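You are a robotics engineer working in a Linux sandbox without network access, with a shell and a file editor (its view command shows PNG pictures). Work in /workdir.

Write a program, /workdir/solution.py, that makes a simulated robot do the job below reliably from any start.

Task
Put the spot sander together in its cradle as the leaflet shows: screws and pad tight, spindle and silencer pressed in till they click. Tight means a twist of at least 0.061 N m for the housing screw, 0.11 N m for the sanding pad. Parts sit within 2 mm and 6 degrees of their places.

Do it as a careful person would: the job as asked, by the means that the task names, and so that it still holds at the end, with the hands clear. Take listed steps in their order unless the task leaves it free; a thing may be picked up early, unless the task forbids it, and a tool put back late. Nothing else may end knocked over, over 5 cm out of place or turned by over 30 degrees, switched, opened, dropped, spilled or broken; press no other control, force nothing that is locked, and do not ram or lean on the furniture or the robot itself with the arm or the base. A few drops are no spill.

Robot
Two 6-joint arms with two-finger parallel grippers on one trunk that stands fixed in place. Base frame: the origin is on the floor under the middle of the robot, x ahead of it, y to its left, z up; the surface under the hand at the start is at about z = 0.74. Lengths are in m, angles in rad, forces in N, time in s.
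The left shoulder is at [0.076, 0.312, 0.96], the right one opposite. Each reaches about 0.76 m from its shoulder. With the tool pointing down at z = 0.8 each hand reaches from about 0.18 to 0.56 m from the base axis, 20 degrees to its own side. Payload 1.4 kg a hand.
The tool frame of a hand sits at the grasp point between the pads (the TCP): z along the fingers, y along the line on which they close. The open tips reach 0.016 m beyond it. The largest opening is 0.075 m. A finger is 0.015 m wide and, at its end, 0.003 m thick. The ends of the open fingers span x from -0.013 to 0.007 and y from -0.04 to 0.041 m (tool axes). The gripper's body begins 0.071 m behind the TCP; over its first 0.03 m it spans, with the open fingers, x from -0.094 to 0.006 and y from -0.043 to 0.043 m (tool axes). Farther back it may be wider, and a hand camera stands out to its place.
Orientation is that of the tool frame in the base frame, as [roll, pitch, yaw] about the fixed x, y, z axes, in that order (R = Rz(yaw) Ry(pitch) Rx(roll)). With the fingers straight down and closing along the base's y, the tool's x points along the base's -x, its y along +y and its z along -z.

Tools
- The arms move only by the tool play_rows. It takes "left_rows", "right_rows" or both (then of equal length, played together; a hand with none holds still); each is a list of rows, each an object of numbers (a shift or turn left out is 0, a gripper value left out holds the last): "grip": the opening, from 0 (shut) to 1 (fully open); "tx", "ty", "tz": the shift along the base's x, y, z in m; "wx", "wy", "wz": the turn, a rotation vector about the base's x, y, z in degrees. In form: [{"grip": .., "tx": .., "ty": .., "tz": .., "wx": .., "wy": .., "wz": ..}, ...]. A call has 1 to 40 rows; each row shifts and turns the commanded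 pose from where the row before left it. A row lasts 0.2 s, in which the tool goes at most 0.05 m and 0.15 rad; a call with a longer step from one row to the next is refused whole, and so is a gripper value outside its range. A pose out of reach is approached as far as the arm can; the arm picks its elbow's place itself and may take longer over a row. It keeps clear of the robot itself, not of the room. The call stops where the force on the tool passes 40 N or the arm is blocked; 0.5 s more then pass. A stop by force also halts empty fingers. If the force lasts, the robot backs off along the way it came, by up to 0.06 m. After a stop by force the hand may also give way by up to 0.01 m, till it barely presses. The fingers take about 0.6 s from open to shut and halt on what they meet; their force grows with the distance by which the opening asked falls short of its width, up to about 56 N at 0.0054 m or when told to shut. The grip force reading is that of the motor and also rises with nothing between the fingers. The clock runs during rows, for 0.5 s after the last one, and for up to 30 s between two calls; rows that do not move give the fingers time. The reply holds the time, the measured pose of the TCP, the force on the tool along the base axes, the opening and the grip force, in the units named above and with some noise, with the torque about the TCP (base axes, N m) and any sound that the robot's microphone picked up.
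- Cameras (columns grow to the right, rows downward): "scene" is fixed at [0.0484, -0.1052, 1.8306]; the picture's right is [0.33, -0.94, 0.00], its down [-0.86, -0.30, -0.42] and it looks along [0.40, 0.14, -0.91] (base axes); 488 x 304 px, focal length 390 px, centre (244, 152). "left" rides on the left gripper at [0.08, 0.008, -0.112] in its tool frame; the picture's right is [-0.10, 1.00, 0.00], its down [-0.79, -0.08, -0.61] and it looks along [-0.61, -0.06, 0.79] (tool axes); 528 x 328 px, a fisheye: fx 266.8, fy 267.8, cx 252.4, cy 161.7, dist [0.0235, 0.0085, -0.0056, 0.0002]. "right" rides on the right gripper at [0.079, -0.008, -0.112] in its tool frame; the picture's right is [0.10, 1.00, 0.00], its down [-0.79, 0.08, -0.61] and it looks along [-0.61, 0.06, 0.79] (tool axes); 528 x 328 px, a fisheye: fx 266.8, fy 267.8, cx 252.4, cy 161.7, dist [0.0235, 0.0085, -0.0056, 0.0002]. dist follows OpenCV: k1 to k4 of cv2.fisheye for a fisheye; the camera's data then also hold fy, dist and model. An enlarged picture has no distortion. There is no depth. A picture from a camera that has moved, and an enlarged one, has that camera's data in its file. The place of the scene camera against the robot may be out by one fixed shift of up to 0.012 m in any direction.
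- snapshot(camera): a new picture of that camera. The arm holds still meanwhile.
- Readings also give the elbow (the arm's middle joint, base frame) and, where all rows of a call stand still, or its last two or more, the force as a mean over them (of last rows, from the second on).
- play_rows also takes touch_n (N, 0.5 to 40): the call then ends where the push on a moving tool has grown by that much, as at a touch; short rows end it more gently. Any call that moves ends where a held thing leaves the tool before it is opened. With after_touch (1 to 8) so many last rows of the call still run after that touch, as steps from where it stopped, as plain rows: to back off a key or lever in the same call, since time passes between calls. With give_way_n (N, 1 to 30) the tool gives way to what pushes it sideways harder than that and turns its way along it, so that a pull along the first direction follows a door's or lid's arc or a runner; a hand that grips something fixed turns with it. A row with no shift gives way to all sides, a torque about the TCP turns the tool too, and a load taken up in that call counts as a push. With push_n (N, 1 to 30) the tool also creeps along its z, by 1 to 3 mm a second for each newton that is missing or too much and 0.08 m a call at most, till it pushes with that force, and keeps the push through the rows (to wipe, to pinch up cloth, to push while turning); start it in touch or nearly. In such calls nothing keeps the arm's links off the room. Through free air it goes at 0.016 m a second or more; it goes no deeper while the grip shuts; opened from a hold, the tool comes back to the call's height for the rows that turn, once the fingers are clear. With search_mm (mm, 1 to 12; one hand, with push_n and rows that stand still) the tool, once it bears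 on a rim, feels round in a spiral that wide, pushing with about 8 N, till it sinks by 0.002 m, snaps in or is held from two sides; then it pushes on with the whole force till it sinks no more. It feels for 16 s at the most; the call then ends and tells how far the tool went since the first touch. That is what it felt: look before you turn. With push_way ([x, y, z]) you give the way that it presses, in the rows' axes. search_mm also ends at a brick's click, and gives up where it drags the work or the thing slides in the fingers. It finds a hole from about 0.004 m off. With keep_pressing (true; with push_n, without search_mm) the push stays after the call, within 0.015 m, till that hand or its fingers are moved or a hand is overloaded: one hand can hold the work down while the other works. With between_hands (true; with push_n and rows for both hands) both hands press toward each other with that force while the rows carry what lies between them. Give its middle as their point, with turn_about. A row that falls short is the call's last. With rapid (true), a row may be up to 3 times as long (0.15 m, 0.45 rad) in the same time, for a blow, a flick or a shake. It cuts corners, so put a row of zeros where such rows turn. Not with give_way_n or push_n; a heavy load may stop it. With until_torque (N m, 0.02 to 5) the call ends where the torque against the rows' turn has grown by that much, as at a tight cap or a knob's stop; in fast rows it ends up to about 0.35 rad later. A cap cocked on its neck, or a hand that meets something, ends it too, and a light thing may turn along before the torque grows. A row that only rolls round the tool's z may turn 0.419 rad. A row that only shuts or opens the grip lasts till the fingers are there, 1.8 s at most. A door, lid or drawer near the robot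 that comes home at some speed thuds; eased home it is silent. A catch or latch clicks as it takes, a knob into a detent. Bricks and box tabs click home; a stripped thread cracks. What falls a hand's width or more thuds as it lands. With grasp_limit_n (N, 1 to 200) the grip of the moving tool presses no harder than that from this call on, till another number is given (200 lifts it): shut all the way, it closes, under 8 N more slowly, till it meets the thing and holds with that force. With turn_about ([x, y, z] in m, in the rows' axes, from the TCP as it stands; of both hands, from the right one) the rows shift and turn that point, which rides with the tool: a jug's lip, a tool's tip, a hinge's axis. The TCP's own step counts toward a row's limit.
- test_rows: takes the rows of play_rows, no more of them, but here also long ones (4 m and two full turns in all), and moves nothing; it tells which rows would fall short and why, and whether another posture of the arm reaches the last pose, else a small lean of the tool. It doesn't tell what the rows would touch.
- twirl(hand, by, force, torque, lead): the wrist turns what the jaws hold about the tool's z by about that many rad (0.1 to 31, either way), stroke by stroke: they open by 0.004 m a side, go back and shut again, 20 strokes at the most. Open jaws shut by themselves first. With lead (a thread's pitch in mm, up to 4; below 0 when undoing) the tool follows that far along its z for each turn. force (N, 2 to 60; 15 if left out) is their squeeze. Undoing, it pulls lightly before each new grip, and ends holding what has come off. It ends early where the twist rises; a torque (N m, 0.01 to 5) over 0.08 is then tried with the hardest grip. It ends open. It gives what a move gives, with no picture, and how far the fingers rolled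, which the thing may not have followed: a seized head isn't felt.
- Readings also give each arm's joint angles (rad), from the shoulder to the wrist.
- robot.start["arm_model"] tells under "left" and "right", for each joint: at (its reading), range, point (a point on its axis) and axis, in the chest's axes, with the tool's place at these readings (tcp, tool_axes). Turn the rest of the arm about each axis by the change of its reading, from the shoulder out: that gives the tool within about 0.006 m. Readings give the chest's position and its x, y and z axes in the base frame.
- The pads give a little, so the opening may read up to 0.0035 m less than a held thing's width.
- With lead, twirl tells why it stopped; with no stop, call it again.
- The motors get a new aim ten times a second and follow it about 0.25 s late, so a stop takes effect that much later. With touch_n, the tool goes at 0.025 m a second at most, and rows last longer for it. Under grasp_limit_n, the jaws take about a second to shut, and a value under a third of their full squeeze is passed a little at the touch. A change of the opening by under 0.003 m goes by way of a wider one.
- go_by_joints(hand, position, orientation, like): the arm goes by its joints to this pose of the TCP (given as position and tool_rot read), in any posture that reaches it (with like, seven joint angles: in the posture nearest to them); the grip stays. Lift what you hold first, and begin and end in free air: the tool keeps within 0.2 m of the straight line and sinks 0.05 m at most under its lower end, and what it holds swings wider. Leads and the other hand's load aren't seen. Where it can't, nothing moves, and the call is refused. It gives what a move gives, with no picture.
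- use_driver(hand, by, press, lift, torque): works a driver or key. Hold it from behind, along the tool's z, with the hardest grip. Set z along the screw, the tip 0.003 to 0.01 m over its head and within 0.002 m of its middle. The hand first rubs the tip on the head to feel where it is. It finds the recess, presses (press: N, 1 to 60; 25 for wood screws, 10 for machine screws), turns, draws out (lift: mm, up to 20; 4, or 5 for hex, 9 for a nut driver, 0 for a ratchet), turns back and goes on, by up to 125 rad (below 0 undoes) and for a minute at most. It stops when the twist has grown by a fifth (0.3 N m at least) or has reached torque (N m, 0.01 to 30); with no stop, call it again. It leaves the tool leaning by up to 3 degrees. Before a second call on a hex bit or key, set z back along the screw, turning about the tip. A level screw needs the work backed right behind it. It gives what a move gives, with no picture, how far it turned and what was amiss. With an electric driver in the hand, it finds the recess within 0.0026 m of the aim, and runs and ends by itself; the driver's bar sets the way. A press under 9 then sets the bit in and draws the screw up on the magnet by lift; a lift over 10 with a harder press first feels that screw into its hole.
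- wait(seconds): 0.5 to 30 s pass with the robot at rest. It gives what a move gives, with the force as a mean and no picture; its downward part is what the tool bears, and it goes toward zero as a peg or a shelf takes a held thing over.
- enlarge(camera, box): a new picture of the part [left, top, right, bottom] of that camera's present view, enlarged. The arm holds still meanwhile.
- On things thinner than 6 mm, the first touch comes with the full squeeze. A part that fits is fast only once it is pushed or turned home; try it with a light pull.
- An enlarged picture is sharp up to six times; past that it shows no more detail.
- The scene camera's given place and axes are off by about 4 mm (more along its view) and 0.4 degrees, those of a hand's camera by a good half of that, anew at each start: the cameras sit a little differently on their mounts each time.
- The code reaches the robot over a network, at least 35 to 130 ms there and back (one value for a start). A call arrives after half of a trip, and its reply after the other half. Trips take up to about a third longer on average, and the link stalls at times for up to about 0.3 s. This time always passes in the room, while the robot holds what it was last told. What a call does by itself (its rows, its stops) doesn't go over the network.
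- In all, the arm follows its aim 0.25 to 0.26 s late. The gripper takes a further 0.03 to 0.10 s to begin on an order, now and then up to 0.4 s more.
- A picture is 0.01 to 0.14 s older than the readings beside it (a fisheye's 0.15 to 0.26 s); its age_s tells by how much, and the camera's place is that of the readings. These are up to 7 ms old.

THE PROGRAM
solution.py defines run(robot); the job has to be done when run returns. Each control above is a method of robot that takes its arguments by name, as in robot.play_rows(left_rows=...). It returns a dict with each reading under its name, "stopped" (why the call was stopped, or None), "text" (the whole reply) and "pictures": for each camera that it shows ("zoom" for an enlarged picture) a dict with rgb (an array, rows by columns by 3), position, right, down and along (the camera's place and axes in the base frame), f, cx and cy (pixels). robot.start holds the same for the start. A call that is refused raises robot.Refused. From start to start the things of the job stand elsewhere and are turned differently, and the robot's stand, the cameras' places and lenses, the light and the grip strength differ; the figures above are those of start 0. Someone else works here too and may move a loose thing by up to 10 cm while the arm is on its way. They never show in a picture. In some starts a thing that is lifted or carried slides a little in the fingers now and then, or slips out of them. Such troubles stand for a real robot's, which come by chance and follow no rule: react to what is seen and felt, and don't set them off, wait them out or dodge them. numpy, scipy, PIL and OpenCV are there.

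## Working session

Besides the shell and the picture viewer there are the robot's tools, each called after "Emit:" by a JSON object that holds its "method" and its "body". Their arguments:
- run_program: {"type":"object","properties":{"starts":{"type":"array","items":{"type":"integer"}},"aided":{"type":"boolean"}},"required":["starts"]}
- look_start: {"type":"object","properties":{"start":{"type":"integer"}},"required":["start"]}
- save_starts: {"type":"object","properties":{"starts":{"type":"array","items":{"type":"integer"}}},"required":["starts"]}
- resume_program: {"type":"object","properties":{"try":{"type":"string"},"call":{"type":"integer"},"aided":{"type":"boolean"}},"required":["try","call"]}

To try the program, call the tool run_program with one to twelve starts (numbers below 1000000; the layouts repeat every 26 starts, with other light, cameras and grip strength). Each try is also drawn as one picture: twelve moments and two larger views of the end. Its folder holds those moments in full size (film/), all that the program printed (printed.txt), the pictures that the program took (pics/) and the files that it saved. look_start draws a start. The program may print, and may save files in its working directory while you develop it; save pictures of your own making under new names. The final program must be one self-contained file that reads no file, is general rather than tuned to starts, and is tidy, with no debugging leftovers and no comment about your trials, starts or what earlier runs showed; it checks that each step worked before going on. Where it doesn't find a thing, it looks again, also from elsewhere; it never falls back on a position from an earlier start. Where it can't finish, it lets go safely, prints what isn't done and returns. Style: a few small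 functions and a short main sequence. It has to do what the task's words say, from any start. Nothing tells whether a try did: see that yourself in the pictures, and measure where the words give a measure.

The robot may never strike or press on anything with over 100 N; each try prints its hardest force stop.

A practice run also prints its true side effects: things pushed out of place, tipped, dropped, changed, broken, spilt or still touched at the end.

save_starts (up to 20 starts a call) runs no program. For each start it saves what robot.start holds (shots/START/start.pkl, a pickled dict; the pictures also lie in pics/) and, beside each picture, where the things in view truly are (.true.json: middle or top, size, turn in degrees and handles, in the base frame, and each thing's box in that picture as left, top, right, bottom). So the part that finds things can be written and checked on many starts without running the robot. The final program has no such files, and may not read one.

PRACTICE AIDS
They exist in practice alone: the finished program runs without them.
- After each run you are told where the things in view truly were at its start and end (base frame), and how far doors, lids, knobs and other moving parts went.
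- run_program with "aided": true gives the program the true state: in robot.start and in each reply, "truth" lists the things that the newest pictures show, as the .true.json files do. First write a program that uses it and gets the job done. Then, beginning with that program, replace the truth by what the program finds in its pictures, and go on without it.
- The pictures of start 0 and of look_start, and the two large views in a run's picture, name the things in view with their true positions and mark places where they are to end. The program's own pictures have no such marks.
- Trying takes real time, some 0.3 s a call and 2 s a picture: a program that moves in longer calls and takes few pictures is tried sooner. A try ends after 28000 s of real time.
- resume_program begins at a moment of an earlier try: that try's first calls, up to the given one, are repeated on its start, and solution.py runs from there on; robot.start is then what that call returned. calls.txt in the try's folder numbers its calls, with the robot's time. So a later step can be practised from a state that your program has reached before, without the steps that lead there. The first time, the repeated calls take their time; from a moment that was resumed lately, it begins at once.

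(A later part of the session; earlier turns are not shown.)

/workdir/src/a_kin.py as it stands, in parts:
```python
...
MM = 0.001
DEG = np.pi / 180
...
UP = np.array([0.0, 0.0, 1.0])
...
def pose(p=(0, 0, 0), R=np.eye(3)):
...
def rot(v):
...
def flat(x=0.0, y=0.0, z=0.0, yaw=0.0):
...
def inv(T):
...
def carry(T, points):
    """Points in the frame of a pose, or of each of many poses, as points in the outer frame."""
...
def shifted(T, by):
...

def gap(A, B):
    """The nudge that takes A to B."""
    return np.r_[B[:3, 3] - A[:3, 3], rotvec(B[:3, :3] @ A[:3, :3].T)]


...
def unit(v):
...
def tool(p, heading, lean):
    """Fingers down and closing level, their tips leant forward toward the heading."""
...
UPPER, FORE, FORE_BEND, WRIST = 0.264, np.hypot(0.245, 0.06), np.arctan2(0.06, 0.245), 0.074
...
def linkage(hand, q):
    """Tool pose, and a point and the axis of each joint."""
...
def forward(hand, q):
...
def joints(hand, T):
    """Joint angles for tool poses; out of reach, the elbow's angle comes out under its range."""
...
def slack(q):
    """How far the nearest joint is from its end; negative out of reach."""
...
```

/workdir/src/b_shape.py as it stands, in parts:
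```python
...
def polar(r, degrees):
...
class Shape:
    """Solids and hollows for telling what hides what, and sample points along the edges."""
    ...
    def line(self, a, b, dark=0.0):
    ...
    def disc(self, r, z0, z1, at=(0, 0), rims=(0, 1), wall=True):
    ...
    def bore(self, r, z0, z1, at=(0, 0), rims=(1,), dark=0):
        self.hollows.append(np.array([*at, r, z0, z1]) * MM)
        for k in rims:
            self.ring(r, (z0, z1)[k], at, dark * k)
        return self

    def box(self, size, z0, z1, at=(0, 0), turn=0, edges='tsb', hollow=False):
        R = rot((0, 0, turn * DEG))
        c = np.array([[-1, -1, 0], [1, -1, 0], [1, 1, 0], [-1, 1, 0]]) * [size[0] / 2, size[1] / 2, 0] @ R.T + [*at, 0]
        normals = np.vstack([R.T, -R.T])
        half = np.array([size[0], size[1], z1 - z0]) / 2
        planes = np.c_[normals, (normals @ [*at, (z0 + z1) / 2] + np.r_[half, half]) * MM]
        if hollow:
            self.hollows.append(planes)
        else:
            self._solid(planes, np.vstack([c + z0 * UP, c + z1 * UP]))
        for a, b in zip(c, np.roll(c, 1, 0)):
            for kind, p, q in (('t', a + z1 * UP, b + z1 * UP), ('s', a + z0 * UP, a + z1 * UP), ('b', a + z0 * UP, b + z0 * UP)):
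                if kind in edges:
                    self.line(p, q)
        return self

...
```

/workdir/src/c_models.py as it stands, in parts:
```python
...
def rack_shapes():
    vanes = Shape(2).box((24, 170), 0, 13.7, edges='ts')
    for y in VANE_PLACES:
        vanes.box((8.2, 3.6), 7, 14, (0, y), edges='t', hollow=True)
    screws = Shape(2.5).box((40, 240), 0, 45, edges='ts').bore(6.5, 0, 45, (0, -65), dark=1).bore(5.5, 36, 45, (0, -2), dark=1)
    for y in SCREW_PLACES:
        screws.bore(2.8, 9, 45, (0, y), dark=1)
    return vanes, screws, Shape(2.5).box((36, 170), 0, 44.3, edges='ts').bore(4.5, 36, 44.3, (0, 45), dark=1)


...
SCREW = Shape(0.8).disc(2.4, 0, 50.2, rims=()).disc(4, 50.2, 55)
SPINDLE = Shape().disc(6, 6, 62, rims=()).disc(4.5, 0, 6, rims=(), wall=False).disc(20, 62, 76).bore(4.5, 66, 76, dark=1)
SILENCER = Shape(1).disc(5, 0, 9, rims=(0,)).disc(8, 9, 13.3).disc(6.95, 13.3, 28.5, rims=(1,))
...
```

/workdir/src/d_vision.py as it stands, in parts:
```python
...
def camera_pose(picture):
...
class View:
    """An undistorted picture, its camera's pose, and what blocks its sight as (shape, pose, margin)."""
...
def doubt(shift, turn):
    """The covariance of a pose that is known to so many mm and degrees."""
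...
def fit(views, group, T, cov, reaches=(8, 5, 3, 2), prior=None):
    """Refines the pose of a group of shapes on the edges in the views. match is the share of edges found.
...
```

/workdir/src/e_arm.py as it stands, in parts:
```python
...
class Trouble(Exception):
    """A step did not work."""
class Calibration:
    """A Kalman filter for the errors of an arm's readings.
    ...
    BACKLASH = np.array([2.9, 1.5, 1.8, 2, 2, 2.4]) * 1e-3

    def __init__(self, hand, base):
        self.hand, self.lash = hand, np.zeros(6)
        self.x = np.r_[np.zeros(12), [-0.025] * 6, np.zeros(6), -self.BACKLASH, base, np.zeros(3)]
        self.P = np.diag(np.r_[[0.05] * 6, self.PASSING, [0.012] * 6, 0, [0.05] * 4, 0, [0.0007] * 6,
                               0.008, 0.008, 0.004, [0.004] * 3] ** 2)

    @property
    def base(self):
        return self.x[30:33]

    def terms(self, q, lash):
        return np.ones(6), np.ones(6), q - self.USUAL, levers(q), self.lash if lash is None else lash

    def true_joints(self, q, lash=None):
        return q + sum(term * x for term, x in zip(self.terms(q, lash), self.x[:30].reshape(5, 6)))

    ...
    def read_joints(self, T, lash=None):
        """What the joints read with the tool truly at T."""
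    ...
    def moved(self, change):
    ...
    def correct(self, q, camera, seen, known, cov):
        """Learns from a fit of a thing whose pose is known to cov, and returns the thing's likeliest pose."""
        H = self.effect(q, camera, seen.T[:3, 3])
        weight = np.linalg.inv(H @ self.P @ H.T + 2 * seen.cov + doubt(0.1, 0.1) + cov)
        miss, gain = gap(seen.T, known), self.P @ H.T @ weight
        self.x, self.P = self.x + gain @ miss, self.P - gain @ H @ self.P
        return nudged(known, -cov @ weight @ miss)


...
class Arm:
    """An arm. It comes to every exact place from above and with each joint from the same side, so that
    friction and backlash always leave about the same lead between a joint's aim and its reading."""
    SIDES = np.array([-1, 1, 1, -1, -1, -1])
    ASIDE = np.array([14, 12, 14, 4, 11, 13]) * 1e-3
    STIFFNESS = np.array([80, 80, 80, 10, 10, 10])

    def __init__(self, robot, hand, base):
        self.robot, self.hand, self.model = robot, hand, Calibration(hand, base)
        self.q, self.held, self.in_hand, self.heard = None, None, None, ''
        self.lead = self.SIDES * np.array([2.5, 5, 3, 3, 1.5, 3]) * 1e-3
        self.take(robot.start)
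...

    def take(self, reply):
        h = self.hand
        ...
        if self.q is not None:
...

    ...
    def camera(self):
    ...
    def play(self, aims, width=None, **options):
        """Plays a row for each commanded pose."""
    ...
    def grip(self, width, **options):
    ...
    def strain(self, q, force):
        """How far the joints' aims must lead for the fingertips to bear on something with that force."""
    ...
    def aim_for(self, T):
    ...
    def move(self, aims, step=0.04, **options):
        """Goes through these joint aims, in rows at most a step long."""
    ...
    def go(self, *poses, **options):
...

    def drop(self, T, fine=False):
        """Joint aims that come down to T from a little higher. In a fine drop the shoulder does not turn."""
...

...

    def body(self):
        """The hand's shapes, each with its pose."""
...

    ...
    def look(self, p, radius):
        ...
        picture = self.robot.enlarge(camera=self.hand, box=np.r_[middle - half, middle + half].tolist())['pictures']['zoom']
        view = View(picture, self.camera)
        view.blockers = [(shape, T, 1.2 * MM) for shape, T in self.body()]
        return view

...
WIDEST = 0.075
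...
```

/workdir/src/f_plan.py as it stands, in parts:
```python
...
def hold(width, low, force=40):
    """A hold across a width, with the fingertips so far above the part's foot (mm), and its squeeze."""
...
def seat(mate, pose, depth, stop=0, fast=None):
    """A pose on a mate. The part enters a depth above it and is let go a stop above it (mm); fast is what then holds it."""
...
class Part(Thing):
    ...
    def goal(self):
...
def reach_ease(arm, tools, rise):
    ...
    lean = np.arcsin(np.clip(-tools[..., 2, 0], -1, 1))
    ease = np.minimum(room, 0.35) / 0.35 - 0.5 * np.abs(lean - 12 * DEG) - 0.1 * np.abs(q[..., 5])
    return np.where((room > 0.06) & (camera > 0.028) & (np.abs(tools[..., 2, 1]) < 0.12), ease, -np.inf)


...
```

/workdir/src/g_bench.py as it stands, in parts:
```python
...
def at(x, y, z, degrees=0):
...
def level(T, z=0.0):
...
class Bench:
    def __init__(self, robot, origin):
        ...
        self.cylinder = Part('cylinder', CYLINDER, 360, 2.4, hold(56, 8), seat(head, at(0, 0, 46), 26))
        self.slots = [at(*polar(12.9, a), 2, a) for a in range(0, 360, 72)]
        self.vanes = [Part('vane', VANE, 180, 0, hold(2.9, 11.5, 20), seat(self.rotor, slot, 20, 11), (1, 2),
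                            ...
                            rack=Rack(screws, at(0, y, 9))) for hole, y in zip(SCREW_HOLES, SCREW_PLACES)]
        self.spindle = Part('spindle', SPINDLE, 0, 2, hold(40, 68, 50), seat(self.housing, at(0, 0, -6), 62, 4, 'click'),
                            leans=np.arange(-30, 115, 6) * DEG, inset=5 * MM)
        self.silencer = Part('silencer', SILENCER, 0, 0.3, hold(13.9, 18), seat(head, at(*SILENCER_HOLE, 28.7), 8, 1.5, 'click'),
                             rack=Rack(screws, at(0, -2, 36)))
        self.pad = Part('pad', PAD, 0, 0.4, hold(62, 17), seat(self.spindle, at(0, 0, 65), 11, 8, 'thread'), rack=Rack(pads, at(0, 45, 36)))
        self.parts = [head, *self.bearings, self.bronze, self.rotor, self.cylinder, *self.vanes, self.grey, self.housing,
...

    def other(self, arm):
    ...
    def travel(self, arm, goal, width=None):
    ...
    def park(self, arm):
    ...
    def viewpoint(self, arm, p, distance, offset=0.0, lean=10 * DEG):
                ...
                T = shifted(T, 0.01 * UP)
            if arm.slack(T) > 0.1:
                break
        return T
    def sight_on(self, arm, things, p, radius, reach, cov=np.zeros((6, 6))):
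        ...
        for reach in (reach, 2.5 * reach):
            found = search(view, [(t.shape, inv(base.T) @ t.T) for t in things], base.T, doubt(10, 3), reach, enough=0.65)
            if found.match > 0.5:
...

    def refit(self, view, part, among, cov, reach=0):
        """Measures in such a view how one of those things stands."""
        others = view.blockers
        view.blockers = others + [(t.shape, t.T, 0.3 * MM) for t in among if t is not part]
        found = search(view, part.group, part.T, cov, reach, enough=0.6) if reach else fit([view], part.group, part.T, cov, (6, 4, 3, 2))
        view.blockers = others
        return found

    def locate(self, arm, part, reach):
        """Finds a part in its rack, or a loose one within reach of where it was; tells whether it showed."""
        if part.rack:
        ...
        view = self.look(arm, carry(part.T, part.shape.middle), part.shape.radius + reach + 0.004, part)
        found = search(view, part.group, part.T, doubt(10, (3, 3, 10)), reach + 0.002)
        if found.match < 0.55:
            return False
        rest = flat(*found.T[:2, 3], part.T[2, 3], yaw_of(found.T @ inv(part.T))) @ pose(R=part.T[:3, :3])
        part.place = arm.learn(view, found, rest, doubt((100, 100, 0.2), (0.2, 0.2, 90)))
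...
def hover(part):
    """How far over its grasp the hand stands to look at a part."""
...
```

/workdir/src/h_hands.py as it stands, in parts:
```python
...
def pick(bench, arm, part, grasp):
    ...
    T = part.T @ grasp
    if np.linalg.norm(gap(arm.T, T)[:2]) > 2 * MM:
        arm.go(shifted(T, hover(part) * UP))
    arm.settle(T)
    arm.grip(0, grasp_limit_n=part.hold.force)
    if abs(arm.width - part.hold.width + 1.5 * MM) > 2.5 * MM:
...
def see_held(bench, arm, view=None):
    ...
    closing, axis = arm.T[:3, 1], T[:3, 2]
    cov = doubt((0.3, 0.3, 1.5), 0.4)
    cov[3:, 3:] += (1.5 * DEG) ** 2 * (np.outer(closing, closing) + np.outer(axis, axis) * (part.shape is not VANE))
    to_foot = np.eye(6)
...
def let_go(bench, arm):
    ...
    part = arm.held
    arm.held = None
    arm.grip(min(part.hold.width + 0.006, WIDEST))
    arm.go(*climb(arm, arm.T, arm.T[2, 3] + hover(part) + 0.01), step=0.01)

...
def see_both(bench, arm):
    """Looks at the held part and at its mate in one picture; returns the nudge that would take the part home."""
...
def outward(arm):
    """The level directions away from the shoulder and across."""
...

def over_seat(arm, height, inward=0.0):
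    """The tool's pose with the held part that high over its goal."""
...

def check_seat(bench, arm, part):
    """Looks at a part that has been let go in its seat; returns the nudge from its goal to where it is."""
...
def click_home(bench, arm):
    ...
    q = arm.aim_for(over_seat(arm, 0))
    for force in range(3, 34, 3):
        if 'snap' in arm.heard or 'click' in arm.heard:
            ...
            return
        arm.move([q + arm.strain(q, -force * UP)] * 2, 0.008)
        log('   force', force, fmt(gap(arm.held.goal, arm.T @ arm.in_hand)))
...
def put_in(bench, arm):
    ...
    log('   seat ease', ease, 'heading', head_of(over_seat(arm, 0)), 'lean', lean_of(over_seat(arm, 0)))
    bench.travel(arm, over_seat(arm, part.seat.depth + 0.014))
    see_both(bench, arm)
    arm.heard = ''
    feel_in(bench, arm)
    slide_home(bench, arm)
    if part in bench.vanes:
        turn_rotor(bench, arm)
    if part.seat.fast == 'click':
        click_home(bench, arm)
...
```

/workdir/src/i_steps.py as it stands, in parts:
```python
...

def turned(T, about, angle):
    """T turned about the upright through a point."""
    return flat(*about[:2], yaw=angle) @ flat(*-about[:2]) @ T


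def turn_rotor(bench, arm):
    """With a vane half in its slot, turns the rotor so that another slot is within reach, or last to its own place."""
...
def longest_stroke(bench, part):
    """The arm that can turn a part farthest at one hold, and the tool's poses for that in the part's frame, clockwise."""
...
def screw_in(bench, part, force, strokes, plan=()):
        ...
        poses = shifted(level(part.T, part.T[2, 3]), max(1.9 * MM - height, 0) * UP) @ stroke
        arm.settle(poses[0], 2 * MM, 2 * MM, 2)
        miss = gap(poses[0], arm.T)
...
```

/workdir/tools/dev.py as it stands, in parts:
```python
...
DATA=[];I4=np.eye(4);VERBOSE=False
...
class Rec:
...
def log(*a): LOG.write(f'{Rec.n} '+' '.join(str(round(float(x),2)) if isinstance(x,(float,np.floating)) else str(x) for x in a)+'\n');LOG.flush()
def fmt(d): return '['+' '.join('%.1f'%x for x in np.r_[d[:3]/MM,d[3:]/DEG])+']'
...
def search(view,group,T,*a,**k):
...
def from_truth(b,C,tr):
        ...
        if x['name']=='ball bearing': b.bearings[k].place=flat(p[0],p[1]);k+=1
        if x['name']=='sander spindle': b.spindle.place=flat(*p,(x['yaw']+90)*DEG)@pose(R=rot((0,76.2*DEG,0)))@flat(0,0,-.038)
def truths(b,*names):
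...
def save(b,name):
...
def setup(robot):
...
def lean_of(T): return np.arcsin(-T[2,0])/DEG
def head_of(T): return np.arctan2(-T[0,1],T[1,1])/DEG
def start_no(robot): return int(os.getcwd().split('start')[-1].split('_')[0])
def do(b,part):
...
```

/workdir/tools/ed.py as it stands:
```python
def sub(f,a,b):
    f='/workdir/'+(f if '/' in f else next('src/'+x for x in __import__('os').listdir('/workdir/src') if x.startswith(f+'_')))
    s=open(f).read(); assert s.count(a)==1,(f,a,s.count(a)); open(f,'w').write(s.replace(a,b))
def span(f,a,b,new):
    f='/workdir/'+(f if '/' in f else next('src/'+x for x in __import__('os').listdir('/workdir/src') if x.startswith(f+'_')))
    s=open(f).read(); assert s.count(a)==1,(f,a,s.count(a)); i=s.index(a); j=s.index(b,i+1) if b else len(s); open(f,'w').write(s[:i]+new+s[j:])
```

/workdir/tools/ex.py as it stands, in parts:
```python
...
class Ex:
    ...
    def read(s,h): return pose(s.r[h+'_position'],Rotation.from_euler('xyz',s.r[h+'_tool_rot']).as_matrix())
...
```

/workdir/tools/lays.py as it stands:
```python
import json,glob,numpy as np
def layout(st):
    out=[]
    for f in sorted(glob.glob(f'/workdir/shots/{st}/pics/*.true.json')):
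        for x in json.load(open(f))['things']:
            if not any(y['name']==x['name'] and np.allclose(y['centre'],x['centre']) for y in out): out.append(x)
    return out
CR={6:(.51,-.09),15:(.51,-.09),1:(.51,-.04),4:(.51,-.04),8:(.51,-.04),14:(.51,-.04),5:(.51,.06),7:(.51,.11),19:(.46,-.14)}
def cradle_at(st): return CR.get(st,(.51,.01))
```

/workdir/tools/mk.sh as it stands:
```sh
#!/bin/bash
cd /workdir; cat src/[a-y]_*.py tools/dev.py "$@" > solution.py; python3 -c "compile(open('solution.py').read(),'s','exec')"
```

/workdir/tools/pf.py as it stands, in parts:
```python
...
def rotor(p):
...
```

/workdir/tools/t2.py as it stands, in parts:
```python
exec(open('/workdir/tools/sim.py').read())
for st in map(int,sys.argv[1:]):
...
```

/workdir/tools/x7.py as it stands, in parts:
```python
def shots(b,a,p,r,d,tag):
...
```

```bash
cd /workdir; cp -r src old/src018; cat > /tmp/e.py <<'E'
exec(open('/workdir/tools/ed.py').read())
# shapes
sub('b',"self.hollows.append(np.array([*at, r, z0, z1]) * MM)","self.hollows.append(np.array([*at, r, z0, z1 + 2]) * MM)")
sub('b',"half = np.array([size[0], size[1], z1 - z0]) / 2","half = np.array([size[0], size[1], z1 - z0 + 4 * hollow]) / 2")
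sub('c',"box((24, 170), 0, 13.7, edges='ts')","box((24, 170), 0, 13.85, edges='ts')")
sub('c',".bore(6.5, 0, 45, (0, -65), dark=1)",".bore(6.4, 0, 45, (0, -65), dark=1)")
sub('c',"box((36, 170), 0, 44.3, edges='ts').bore(4.5, 36, 44.3, (0, 45), dark=1)","box((36, 170), 0, 43.8, edges='ts').bore(4.5, 36, 43.8, (0, 45), dark=1)")
span('c',"SPINDLE = ","\n\n\n# ---","""SPINDLE = Shape().disc(6.09, 4, 60.3, rims=()).disc(4, 0, 4, rims=(), wall=False).disc(20, 60.3, 75.9)
SILENCER = Shape(1).disc(5, 0, 9.1, rims=(0,)).disc(8.05, 9.1, 13.1).disc(7, 13.1, 28, rims=(1,))
PAD = Shape(2).disc(4, 0, 14.5, rims=()).disc(31, 14.5, 26.9)""")
# arm
sub('e',"[-0.025] * 6, np.zeros(6), -self.BACKLASH","np.zeros(12), -self.BACKLASH")
sub('e',"""        weight = np.linalg.inv(H @ self.P @ H.T + 2 * seen.cov + doubt(0.1, 0.1) + cov)
        miss, gain = gap(seen.T, known), self.P @ H.T @ weight
""","""        miss = gap(seen.T, known)
        rough = doubt(*(0.1 + 0.06 * np.linalg.norm(miss.reshape(2, 3), axis=1) / (MM, DEG)))
        weight = np.linalg.inv(H @ self.P @ H.T + 2 * seen.cov + rough + cov)
        gain = self.P @ H.T @ weight
""")
span('e',"    def take(self, reply):","    @property\n    def T(self)","""    def read(self, T):
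        q = joints(self.hand, T)
        if self.q is not None:
            self.model.moved(q - self.q)
        self.q, self.pinned = q, None

    def take(self, reply):
        h = self.hand
        self.read(pose(reply[h + '_position'], Rotation.from_euler('xyz', reply[h + '_tool_rot']).as_matrix()))
        self.width = reply[h + '_grip_width']
        self.heard += ' '.join(line for line in reply.get('text', '').splitlines() if line.startswith('heard'))
        return reply

""")
span('e',"    def drop(self, T, fine=False):","    def body(self):","""    def press(self, q, force):
        \"\"\"Bears down with that force at the place where these joint aims would hold the tool.\"\"\"
        return self.move([q + self.strain(q, -force * UP)] * 2, 0.005)

    def wiggle(self, size):
        \"\"\"Circles with the wrist about the present aim, outward and in again.\"\"\"
        q, turns = joints(self.hand, self.aim), np.arange(1, 24) * np.pi / 4
        self.move([q + size * np.sin(a / 6) ** 0.5 * np.array([0, 0, 0, np.cos(a), np.sin(a), np.sin(a / 1.5)]) for a in turns] + [q])

    def settle(self, T, high=0.008, within=1.5 * MM, height=1.5 * MM, tries=5):
        \"\"\"Comes down to T from that much higher, again and again until the readings agree.\"\"\"
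        for k in range(tries):
            aims = [self.aim_for(shifted(T, up * UP)) for up in (high, 7 * MM, 3.5 * MM, 0, 0)]
            self.move(aims[:1] * (k > 0) + [aims[0] - self.SIDES * self.ASIDE] * 2 + aims, 0.02)
            miss, change = gap(self.T, T), self.model.read_joints(T) - self.model.read_joints(self.T)
            self.lead += np.clip(change, -0.012, 0.012) * (0.5 if k else 0.8)
            if np.hypot(*miss[:2]) < within and abs(miss[2]) < height:
                return

    def leant_back(self, T, angle):
        \"\"\"T raised by a turn of the shoulder's lift alone.\"\"\"
        return shifted(forward(self.hand, joints(self.hand, shifted(T, -self.model.base)) - angle * self.LIFT), self.model.base)

""")
sub('e',"    STIFFNESS = np.array([80, 80, 80, 10, 10, 10])\n","    STIFFNESS = np.array([80, 80, 80, 10, 10, 10])\n    LIFT, WRIST = np.array([0, 1, 0, 0, 0, 0]), np.array([0, 0, 0, 1, 1, 1])\n")
sub('e',"        view = View(picture, self.camera)\n","        self.read(camera_pose(picture) @ inv(self.mount))\n        view = View(picture, self.camera)\n")
sub('f',"ease = np.minimum(room, 0.35) / 0.35 - 0.5 * np.abs(lean - 12 * DEG)","ease = np.minimum(room, 0.3) / 0.3 - 0.7 * np.abs(lean - 12 * DEG)")
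# bench
sub('g',"            if arm.slack(T) > 0.1:\n","            if arm.slack(T) > 0.3:\n")
sub('g',"[at(*polar(12.9, a), 2, a)","[at(*polar(12.4, a), 2, a)")
sub('g',"""hold(40, 68, 50), seat(self.housing, at(0, 0, -6), 62, 4, 'click'),
                            leans=np.arange(-30, 115, 6) * DEG""","""hold(40, 67, 50), seat(self.housing, at(0, 0, -3.7), 59.3, 2, 'click'),
                            leans=np.arange(-102, 103, 6) * DEG""")
sub('g',"seat(self.spindle, at(0, 0, 65), 11, 8, 'thread')","seat(self.spindle, at(0, 0, 68), 8, 5.5, 'thread')")
sub('g',"base.T, doubt(10, 3), reach, enough=0.65)","base.T, doubt(10, 150 * reach), reach, enough=0.65)")
span('g',"    def refit(self","    def locate(","""    def refit(self, view, part, among, cov, reach=0):
        \"\"\"Measures in such a view how one of those things stands, with all that sits on it.\"\"\"
        others, own = view.blockers, [t for t in among if t is part or t.sits is not None and t.seat.mate is part]
        group = [(t.shape, inv(part.T) @ t.T) for t in own]
        view.blockers = others + [(t.shape, t.T, 0.3 * MM) for t in among if t not in own]
        found = search(view, group, part.T, cov, reach, enough=0.6) if reach else fit([view], group, part.T, cov, (6, 4, 3, 2))
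        view.blockers = others
        return found

""")
sub('g',"""        found = search(view, part.group, part.T, doubt(10, (3, 3, 10)), reach + 0.002)
        if found.match < 0.55:
            return False
""","""        for turn in (0, 8, -8, 16, -16):
            found = search(view, part.group, turned(part.T, carry(part.T, part.shape.middle), turn * DEG), doubt(10, (3, 3, 10)), reach + 0.002)
            if found.match > 0.55:
                break
        else:
            return False
""")
span('i',"def turned(","def turn_rotor","")
sub('a',"def gap(A, B):",'''def turned(T, about, angle):
    """T turned about the upright through a point."""
    return flat(*about[:2], yaw=angle) @ flat(*-about[:2]) @ T


def gap(A, B):''')
# hands
sub('h',"""    if np.linalg.norm(gap(arm.T, T)[:2]) > 2 * MM:
        arm.go(shifted(T, hover(part) * UP))
    arm.settle(T)
""","""    arm.settle(T, hover(part) - 0.014)
""")
sub('h',"""    cov = doubt((0.3, 0.3, 1.5), 0.4)
""","""    cov = doubt((0.3, 0.3, 0.5 if part.shape is SCREW else 1.5), 0.4)
""")
sub('h',"""    arm.held = None
    arm.grip(""","""    arm.held = None
    arm.go(arm.T)
    arm.grip(""")
span('h',"def over_seat(","def check_seat(",'''def over_seat(arm, height):
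    """The tool's pose with the held part that high over its goal."""
    return shifted(arm.held.goal, height * UP) @ inv(arm.in_hand)


def swing(arm):
    """The turns of the shoulder's lift and of the wrist that take the held part to the mouth of its seat,
    and by how much the lift alone would miss it."""
    T = arm.T @ arm.in_hand
    _, points, axes = linkage(arm.hand, arm.model.true_joints(arm.q))
    J = np.vstack([np.cross(axes, T[:3, 3] - arm.model.base - points).T, axes.T]) * (arm.LIFT + arm.WRIST)
    way, weight = gap(T, shifted(arm.held.goal, arm.held.seat.depth * UP)), np.repeat([1 / MM, 0.2 / DEG], 3)
    return np.linalg.lstsq(J * weight[:, None], way * weight, rcond=None)[0], way - J[:, 1] * way[2] / J[2, 1]


def line_up(bench, arm):
    """Holds the part where the shoulder's lift alone will lower it into its seat, and returns the aims for there.

    The big joints stick and slip too much for this, so they are left at rest and the wrist does the fine work.
    """
    for _ in range(3):
        arm.settle(arm.leant_back(over_seat(arm, arm.held.seat.depth), 0.016), 0.008, 2.5 * MM, 3 * MM, 2)
        aim = np.r_[arm.q[0], joints(arm.hand, arm.aim)[1:] - [0, 0.003, 0, 0, 0]]
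        change, miss = swing(arm)
        for k in range(6):
            aim += 0.85 * change * arm.WRIST
            arm.move([aim - 0.018 * arm.SIDES * arm.WRIST] * 2 + [aim] * 2)
            see_both(bench, arm)
            change, miss = swing(arm)
            log('   miss out %.2f across %.2f' % tuple(outward(arm) @ miss[:3] / MM), 'lift %.0f' % (change[1] * 1e3), miss[3:] / DEG, ((joints(arm.hand, arm.aim) - arm.q) * 1e3).round(1))
            off = max(np.hypot(*miss[:2]), abs(miss[5]) * 0.02 * (arm.held.period > 0))
            if off < (0.35 + 0.05 * k) * MM:
                return aim + change[1] * arm.LIFT
            if off > 4 * MM or change[1] < 0.004:
                break
    return aim + change[1] * arm.LIFT


def feel_in(bench, arm, tries=5):
    """Lowers the held part until it has entered its seat, and tells how high over its goal it then is."""
    depth = arm.held.seat.depth
    for _ in range(tries):
        aim = line_up(bench, arm)
        arm.move([aim + 0.008 * arm.LIFT] * 2, 0.0045)
        for pressed in (False, True):
            miss = see_both(bench, arm)
            log('   down', pressed, 'out %.2f across %.2f' % tuple(outward(arm) @ miss[:3] / MM), 'in by %.1f' % ((depth + miss[2]) / MM), miss[3:] / DEG)
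            aside, inside = np.hypot(*miss[:2]), depth + miss[2]
            if aside < 1.3 * MM and inside > min(1.8 * MM, depth / 2):
                arm.lead[[0, 4, 5]] += (aim - arm.aim_for(over_seat(arm, depth)))[[0, 4, 5]]
                return -miss[2]
            if aside > 1.8 * MM or pressed:
                break
            arm.press(aim, 2.5)
            arm.wiggle(0.02)
        arm.go(shifted(arm.T, (max(inside, 0) + 0.012) * UP), step=0.01)
    raise Trouble(f'the {arm.held.name} does not go in')


def slide_home(bench, arm, height):
    """Lowers a part that has entered its seat to where it is let go."""
    depth, stop = arm.held.seat.depth, arm.held.seat.stop
    way = [arm.aim_for(over_seat(arm, h)) for h in np.arange(height - 0.012, stop, -0.012)]
    for force in (1.5, 3, 5):
        if height < stop + 0.7 * MM:
            return
        q = arm.aim_for(over_seat(arm, stop))
        arm.move(way + [q + arm.strain(q, -force * UP)] * 2, 0.005)
        if force > 2:
            arm.wiggle(0.02)
        way, miss = [], see_both(bench, arm)
        log('   home', force, 'out %.2f across %.2f' % tuple(outward(arm) @ miss[:3] / MM), 'height %.1f' % (-miss[2] / MM), miss[3:] / DEG)
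        height = -miss[2]
        if height < stop + np.clip((depth - stop) / 3, 1.2 * MM, 3 * MM):
            return
    raise Trouble(f'the {arm.held.name} sticks')


''')
sub('h',"""    for force in range(3, 34, 3):""","""    for force in range(4, 34, 4):""")
sub('h',"arm.move([q + arm.strain(q, -force * UP)] * 2, 0.008)","arm.press(q, force)")
sub('h',"""    bench.travel(arm, over_seat(arm, part.seat.depth + 0.014))""","""    bench.travel(arm, over_seat(arm, part.seat.depth + 0.018))""")
sub('h',"""    feel_in(bench, arm)
    slide_home(bench, arm)
    if part in bench.vanes:
        turn_rotor(bench, arm)
""","""    slide_home(bench, arm, feel_in(bench, arm))
    if part in bench.vanes:
        turn_rotor(bench, arm)
        arm.go(shifted(over_seat(arm, part.seat.stop), 3.5 * MM * unit(bench.rotor.T[:3, 3] - part.goal[:3, 3]) * [1, 1, 0]))
""")
sub('i',"arm.settle(poses[0], 2 * MM, 2 * MM, 2)","arm.settle(poses[0], 0.012, 2 * MM, 2 * MM, 2)")
sub('tools/dev.py',"flat(*p,(x['yaw']+90)*DEG)@pose(R=rot((0,76.2*DEG,0)))","flat(*p,(x['yaw']-90)*DEG)@pose(R=rot((0,76.2*DEG,0)))")
sub('tools/sim.py',"flat(*p,(x['yaw']+90)*DEG)@pose(R=rot((0,76.2*DEG,0)))","flat(*p,(x['yaw']-90)*DEG)@pose(R=rot((0,76.2*DEG,0)))")
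E
python3 /tmp/e.py && (python3 tools/t2.py 0 1 2 3 4 5 6 7 8 9 > /tmp/a.txt & python3 tools/t2.py 10 11 12 13 14 15 16 17 18 19 > /tmp/b.txt; wait; cat /tmp/a.txt /tmp/b.txt | sed 's/ | /|/g' | cut -c1-330)
```

```text
 0|bea l0.8@36|bro l0.8@18|rot l1.0@24|cyl l0.9@30|van l0.8@18|van l0.8@18|gre r0.9@18|bea r1.1@18|hou pick0.9 goal0.9|scr l0.7@42 Sl128@30|scr r1.0@18 Sr168@30|scr r0.5@30 Sl68@24|spi r0.5@66|sil r1.2@12|pad r0.9@24 Sl152@54 10
 1|bea r0.8@12|bro r0.8@24|rot l1.0@24|cyl r0.3@-6|van l0.7@24|van l0.8@24|gre r1.1@12|bea r1.0@24|hou r1.1@18|scr r0.9@24 Sl124@42|scr r1.0@18 Sr184@30|scr r0.9@24 Sr60@42|spi r0.6@54|sil r1.2@12|pad r1.0@18 Sr160@42 11
 2|bea l0.8@36|bro r0.9@18|rot l1.1@18|cyl l1.1@18|van l0.8@18|van l0.8@18|gre r0.1@18|bea l1.1@18|hou r0.3@-24|scr l0.7@42 Sl128@30|scr r1.0@18 Sr168@30|scr r0.5@30 Sl68@24|spi pick-inf goal0.9|sil r1.2@12|pad r0.9@24 Sl152@54 10
 3|bea l0.8@36|bro l0.4@36|rot l0.9@30|cyl l0.9@18|van l0.8@18|van l0.8@18|gre l1.0@18|bea r1.1@18|hou r1.0@24|scr l0.7@42 Sl128@30|scr r1.0@18 Sr168@30|scr r0.5@30 Sl68@24|spi r0.6@54|sil r1.2@12|pad r0.9@24 Sl152@54 9
 4|bea l0.8@36|bro r1.0@12|rot r1.0@24|cyl l0.8@24|van l0.7@24|van l0.8@24|gre r-1.9@12|bea r1.0@24|hou r0.9@18|scr r0.9@24 Sl124@42|scr r1.0@18 Sr184@30|scr r0.9@24 Sr60@42|spi r0.5@66|sil r1.2@12|pad r1.0@18 Sr160@42 10
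 5|bea l0.8@12|bro pick0.8 goal0.8|rot l1.0@18|cyl l1.1@12|van l0.9@12|van l0.9@12|gre l1.0@12|bea r0.9@30|hou r0.9@30|scr l0.8@36 Sl132@30|scr r1.0@24 Sr152@48|scr r0.3@36 Sl80@24|spi r0.5@60|sil r1.1@18|pad r0.8@30 Sl164@30 10
 6|bea r0.9@6|bro r-0.7@42|rot r1.0@18|cyl r0.7@36|van l0.6@30|van l0.7@30|gre r0.6@6|bea r1.2@12|hou r1.1@12|scr r1.0@18 Sl120@48|scr r1.0@18 Sr192@30|scr r1.0@18 Sr92@12|spi r0.5@54|sil r1.2@12|pad r1.0@18 Sr172@12 10
 7|bea l0.8@6|bro l0.8@6|rot l1.1@12|cyl l1.2@12|van l0.9@12|van l0.9@12|gre l1.2@12|bea l0.8@36|hou pick1.0 goal1.0|scr l0.8@24 Sl132@30|scr r0.9@30 Sl144@30|scr l0.6@36 Sl96@12|spi pick-inf goal0.9|sil r1.0@24|pad r0.8@36 Sl200@12 12
 8|bea r0.8@12|bro l0.8@24|rot l1.0@24|cyl l0.9@24|van l0.7@24|van l0.8@24|gre r1.2@12|bea r1.2@12|hou r0.8@24|scr r0.9@24 Sl124@42|scr r1.0@18 Sr184@30|scr r0.9@24 Sr60@42|spi r0.3@78|sil r1.2@12|pad r1.0@18 Sr160@42 9
 9|bea l0.8@36|bro l0.1@48|rot l1.0@18|cyl l0.9@18|van l0.8@18|van l0.8@18|gre l1.1@18|bea r1.1@18|hou r0.3@-24|scr l0.7@42 Sl128@30|scr r1.0@18 Sr168@30|scr r0.5@30 Sl68@24|spi l0.3@-36|sil r1.2@12|pad r0.9@24 Sl152@54 9
10|bea l0.8@36|bro l0.8@18|rot l1.0@18|cyl l1.1@18|van l0.8@18|van l0.8@18|gre r1.1@18|bea l1.1@18|hou r0.8@30|scr l0.7@42 Sl128@30|scr r1.0@18 Sr168@30|scr r0.5@30 Sl68@24|spi r0.5@66|sil r1.2@12|pad r0.9@24 Sl152@54 10
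11|bea l0.8@36|bro l0.7@24|rot l1.1@18|cyl pick-inf goal0.9|van l0.8@18|van l0.8@18|gre r-1.1@30|bea l1.1@18|hou r0.9@24|scr l0.7@42 Sl128@30|scr r1.0@18 Sr168@30|scr r0.5@30 Sl68@24|spi r0.6@54|sil r1.2@12|pad r0.9@24 Sl152@54 10
12|bea r0.7@36|bro l0.7@24|rot l1.1@18|cyl l1.1@18|van l0.8@18|van l0.8@18|gre r0.9@24|bea r1.1@18|hou r0.9@24|scr l0.7@42 Sl128@30|scr r1.0@18 Sr168@30|scr r0.5@30 Sl68@24|spi r0.5@66|sil r1.2@12|pad r0.9@24 Sl152@54 10
13|bea l0.8@36|bro l0.7@24|rot l1.0@24|cyl l0.3@24|van l0.8@18|van l0.8@18|gre r0.6@30|bea r1.1@18|hou r1.0@24|scr l0.7@42 Sl128@30|scr r1.0@18 Sr168@30|scr r0.5@30 Sl68@24|spi r0.3@-42|sil r1.2@12|pad r0.9@24 Sl152@54 9
14|bea l0.8@36|bro l0.8@24|rot r1.2@12|cyl r0.8@30|van l0.7@24|van l0.8@24|gre r1.0@12|bea r1.2@12|hou r1.0@18|scr r0.9@24 Sl124@42|scr r1.0@18 Sr184@30|scr r0.9@24 Sr60@42|spi r0.5@60|sil r1.2@12|pad r1.0@18 Sr160@42 11
15|bea l0.8@36|bro r0.9@12|rot r0.9@30|cyl r0.7@12|van l0.6@30|van l0.7@30|gre r0.7@12|bea r1.2@12|hou r1.0@12|scr r1.0@18 Sl120@48|scr r1.0@18 Sr192@30|scr r1.0@18 Sr92@12|spi r0.4@72|sil r1.2@12|pad r1.0@18 Sr172@12 11
16|bea l0.8@36|bro l0.8@18|rot r0.8@36|cyl l1.0@18|van l0.8@18|van l0.8@18|gre r0.9@24|bea l1.1@18|hou l1.0@18|scr l0.7@42 Sl128@30|scr r1.0@18 Sr168@30|scr r0.5@30 Sl68@24|spi pick-inf goal0.9|sil r1.2@12|pad r0.9@24 Sl152@54 10
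17|bea l0.8@36|bro l0.7@24|rot l1.1@18|cyl r1.0@18|van l0.8@18|van l0.8@18|gre r-1.8@24|bea l1.1@18|hou pick1.0 goal0.9|scr l0.7@42 Sl128@30|scr r1.0@18 Sr168@30|scr r0.5@30 Sl68@24|spi r0.6@54|sil r1.2@12|pad r0.9@24 Sl152@54 11
18|bea l0.8@36|bro l-1.3@36|rot l1.1@18|cyl l1.0@18|van l0.8@18|van l0.8@18|gre r1.1@18|bea r1.1@18|hou r1.0@24|scr l0.7@42 Sl128@30|scr r1.0@18 Sr168@30|scr r0.5@30 Sl68@24|spi r0.5@54|sil r1.2@12|pad r0.9@24 Sl152@54 10
19|bea l0.7@36|bro r0.8@24|rot r1.2@12|cyl l0.9@30|van r0.7@24|van l0.7@30|gre r0.4@12|bea r1.1@12|hou r1.1@12|scr r1.1@12 Sr160@0|scr r1.0@18 Sr196@30|scr r1.1@12 Sr172@0|spi r0.5@54|sil r1.2@12|pad r1.1@12 Sr240@0 12
```

```bash
cd /workdir; cat >> tools/dev.py <<'E'
_correct=Calibration.correct
def correct(s,q,camera,seen,known,cov):
    DATA.append(('learn',s.hand,Rec.n,q.copy(),s.lash.copy(),camera.copy(),seen.T,seen.cov,seen.match,known.copy(),cov,s.x.copy()))
    return _correct(s,q,camera,seen,known,cov)
Calibration.correct=correct
def tiles(robot):
    for y in (0,82,164):
        for x in (0,116,232,348): robot.enlarge(camera='scene',box=[x,y,x+140,y+140])
E
cat > tools/x8.py <<'E'
def screw_x(bench,part,force,plan,every=2,slow=1,first={},limit=700):
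    arm,stroke=longest_stroke(bench,part);h=arm.hand
    log('   stroke',h,len(stroke)*4,'lean',lean_of(stroke[0]),'from',head_of(part.goal@stroke[0]))
    bench.park(bench.other(arm))
    width=min(part.hold.width+0.008,WIDEST)
    bench.travel(arm,shifted(part.T@stroke[0],0.015*UP),width)
    def measure():
        match,off,T=check_seat(bench,arm,part);truths(bench,part.name,'spindle')
        if match>.45: part.sits=level(inv(part.seat.mate.T)@T,part.seat.pose[2,3]+off[2])
        return part.T[2,3]-part.goal[2,3]
    def one(force,every,**opt):
        height=part.T[2,3]-part.goal[2,3]
        poses=shifted(level(part.T,part.T[2,3]),max(2.5*MM-height,0)*(part.shape is SCREW)*UP)@stroke
        arm.settle(poses[0],0.012,2*MM,2*MM,2);miss=gap(poses[0],arm.T)
        if part.shape is SCREW and height<2.5*MM: arm.go(shifted(poses[0],-.0025*UP))
        arm.grip(0,grasp_limit_n=force);held=arm.width;t0=np.array(Rec.last[h+'_ft_torque']);T0_=arm.T
        way=shifted(poses[[*range(0,len(poses)-1,every),-1]],-0.002*UP)
        if every==1 and slow>1:
            q=[arm.aim_for(T) for T in way];aims=[forward(h,a+(b-a)*k/slow) for a,b in zip(q,q[1:]) for k in range(slow)]
        else: aims=[forward(h,arm.aim_for(T)) for T in way]
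        r=arm.play(aims+aims[-1:],**opt)
        log('   stroke',force,opt,fmt(miss),'w %.1f %.1f'%(held*1e3,arm.width*1e3),'F',r[h+'_grip_force'],'turned %.0f'%(gap(T0_,arm.T)[5]/DEG),'off',(carry(arm.T@inv(stroke[0]),[0,0,part.hold.low])-carry(part.T,[0,0,part.hold.low]))*1e3,t0,np.array(r[h+'_ft_torque']),((joints(h,arm.aim)-arm.q)*1e3).round())
        arm.grip(width)
        done=np.argmin([np.linalg.norm(gap(T,arm.T)[3:]) for T in poses])
        arm.go(shifted(poses[done],.013*UP))
        arm.play([forward(h,arm.aim_for(T)) for T in shifted(poses[[*range(done,0,-4),0]],0.013*UP)],rapid=True)
        return r['stopped']
    last=1
    for k in range(40):
        if k%2==0 or last<1.8*MM:
            height=measure()
            if height<.75*MM or (k>5 and last-height<.03*MM) or Rec.t>limit: break
            last=height
        one(force,every,**first)
    for force,torque in plan:
        for k in range(3 if torque<.15 else 1):
            if Rec.t>limit: return
            stopped=one(force,1,until_torque=torque);measure()
            if stopped: break
@guarded
def run(robot):
    st=start_no(robot);tiles(robot);b=setup(robot);save(b,'setup')
    if st in(4,12,14,15):
        do(b,b.housing);s=b.screws[1];do(b,s)
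        screw_x(b,s,20,[(45,.08),(45,.08),(56,.12),(56,.2),(56,.3),(56,1),(56,1)] if st!=14 else [(15,.08),(25,.08),(35,.1),(56,.15),(56,.3),(56,1)],
            every=4 if st in(12,15) else 2,first=dict(rapid=True) if st in(12,15) else dict(until_torque=.08),limit=520)
        if Rec.t<430: do(b,b.screws[2])
    if st in(5,7,10):
        for p in(b.bearings[0],b.bronze,b.rotor,b.cylinder,*b.vanes,b.grey):
            if Rec.t<520: do(b,p)
    if st in(3,6,19,9,13):
        for p in(b.bearings[0],b.bronze,b.rotor,b.cylinder,b.grey,b.bearings[1],b.housing,b.spindle): do(b,p)
        shots(b,b.arms[1],(0,0,.11),.03,.15,'top')
        do(b,b.pad)
        screw_x(b,b.pad,8,[(8,.13),(8,.2),(15,.4),(30,.8),(56,2)],slow=2 if st in(3,9) else 1,first=dict(until_torque=.13),limit=640)
E
tools/mk.sh tools/x8.py
```

```text
(no output)
```

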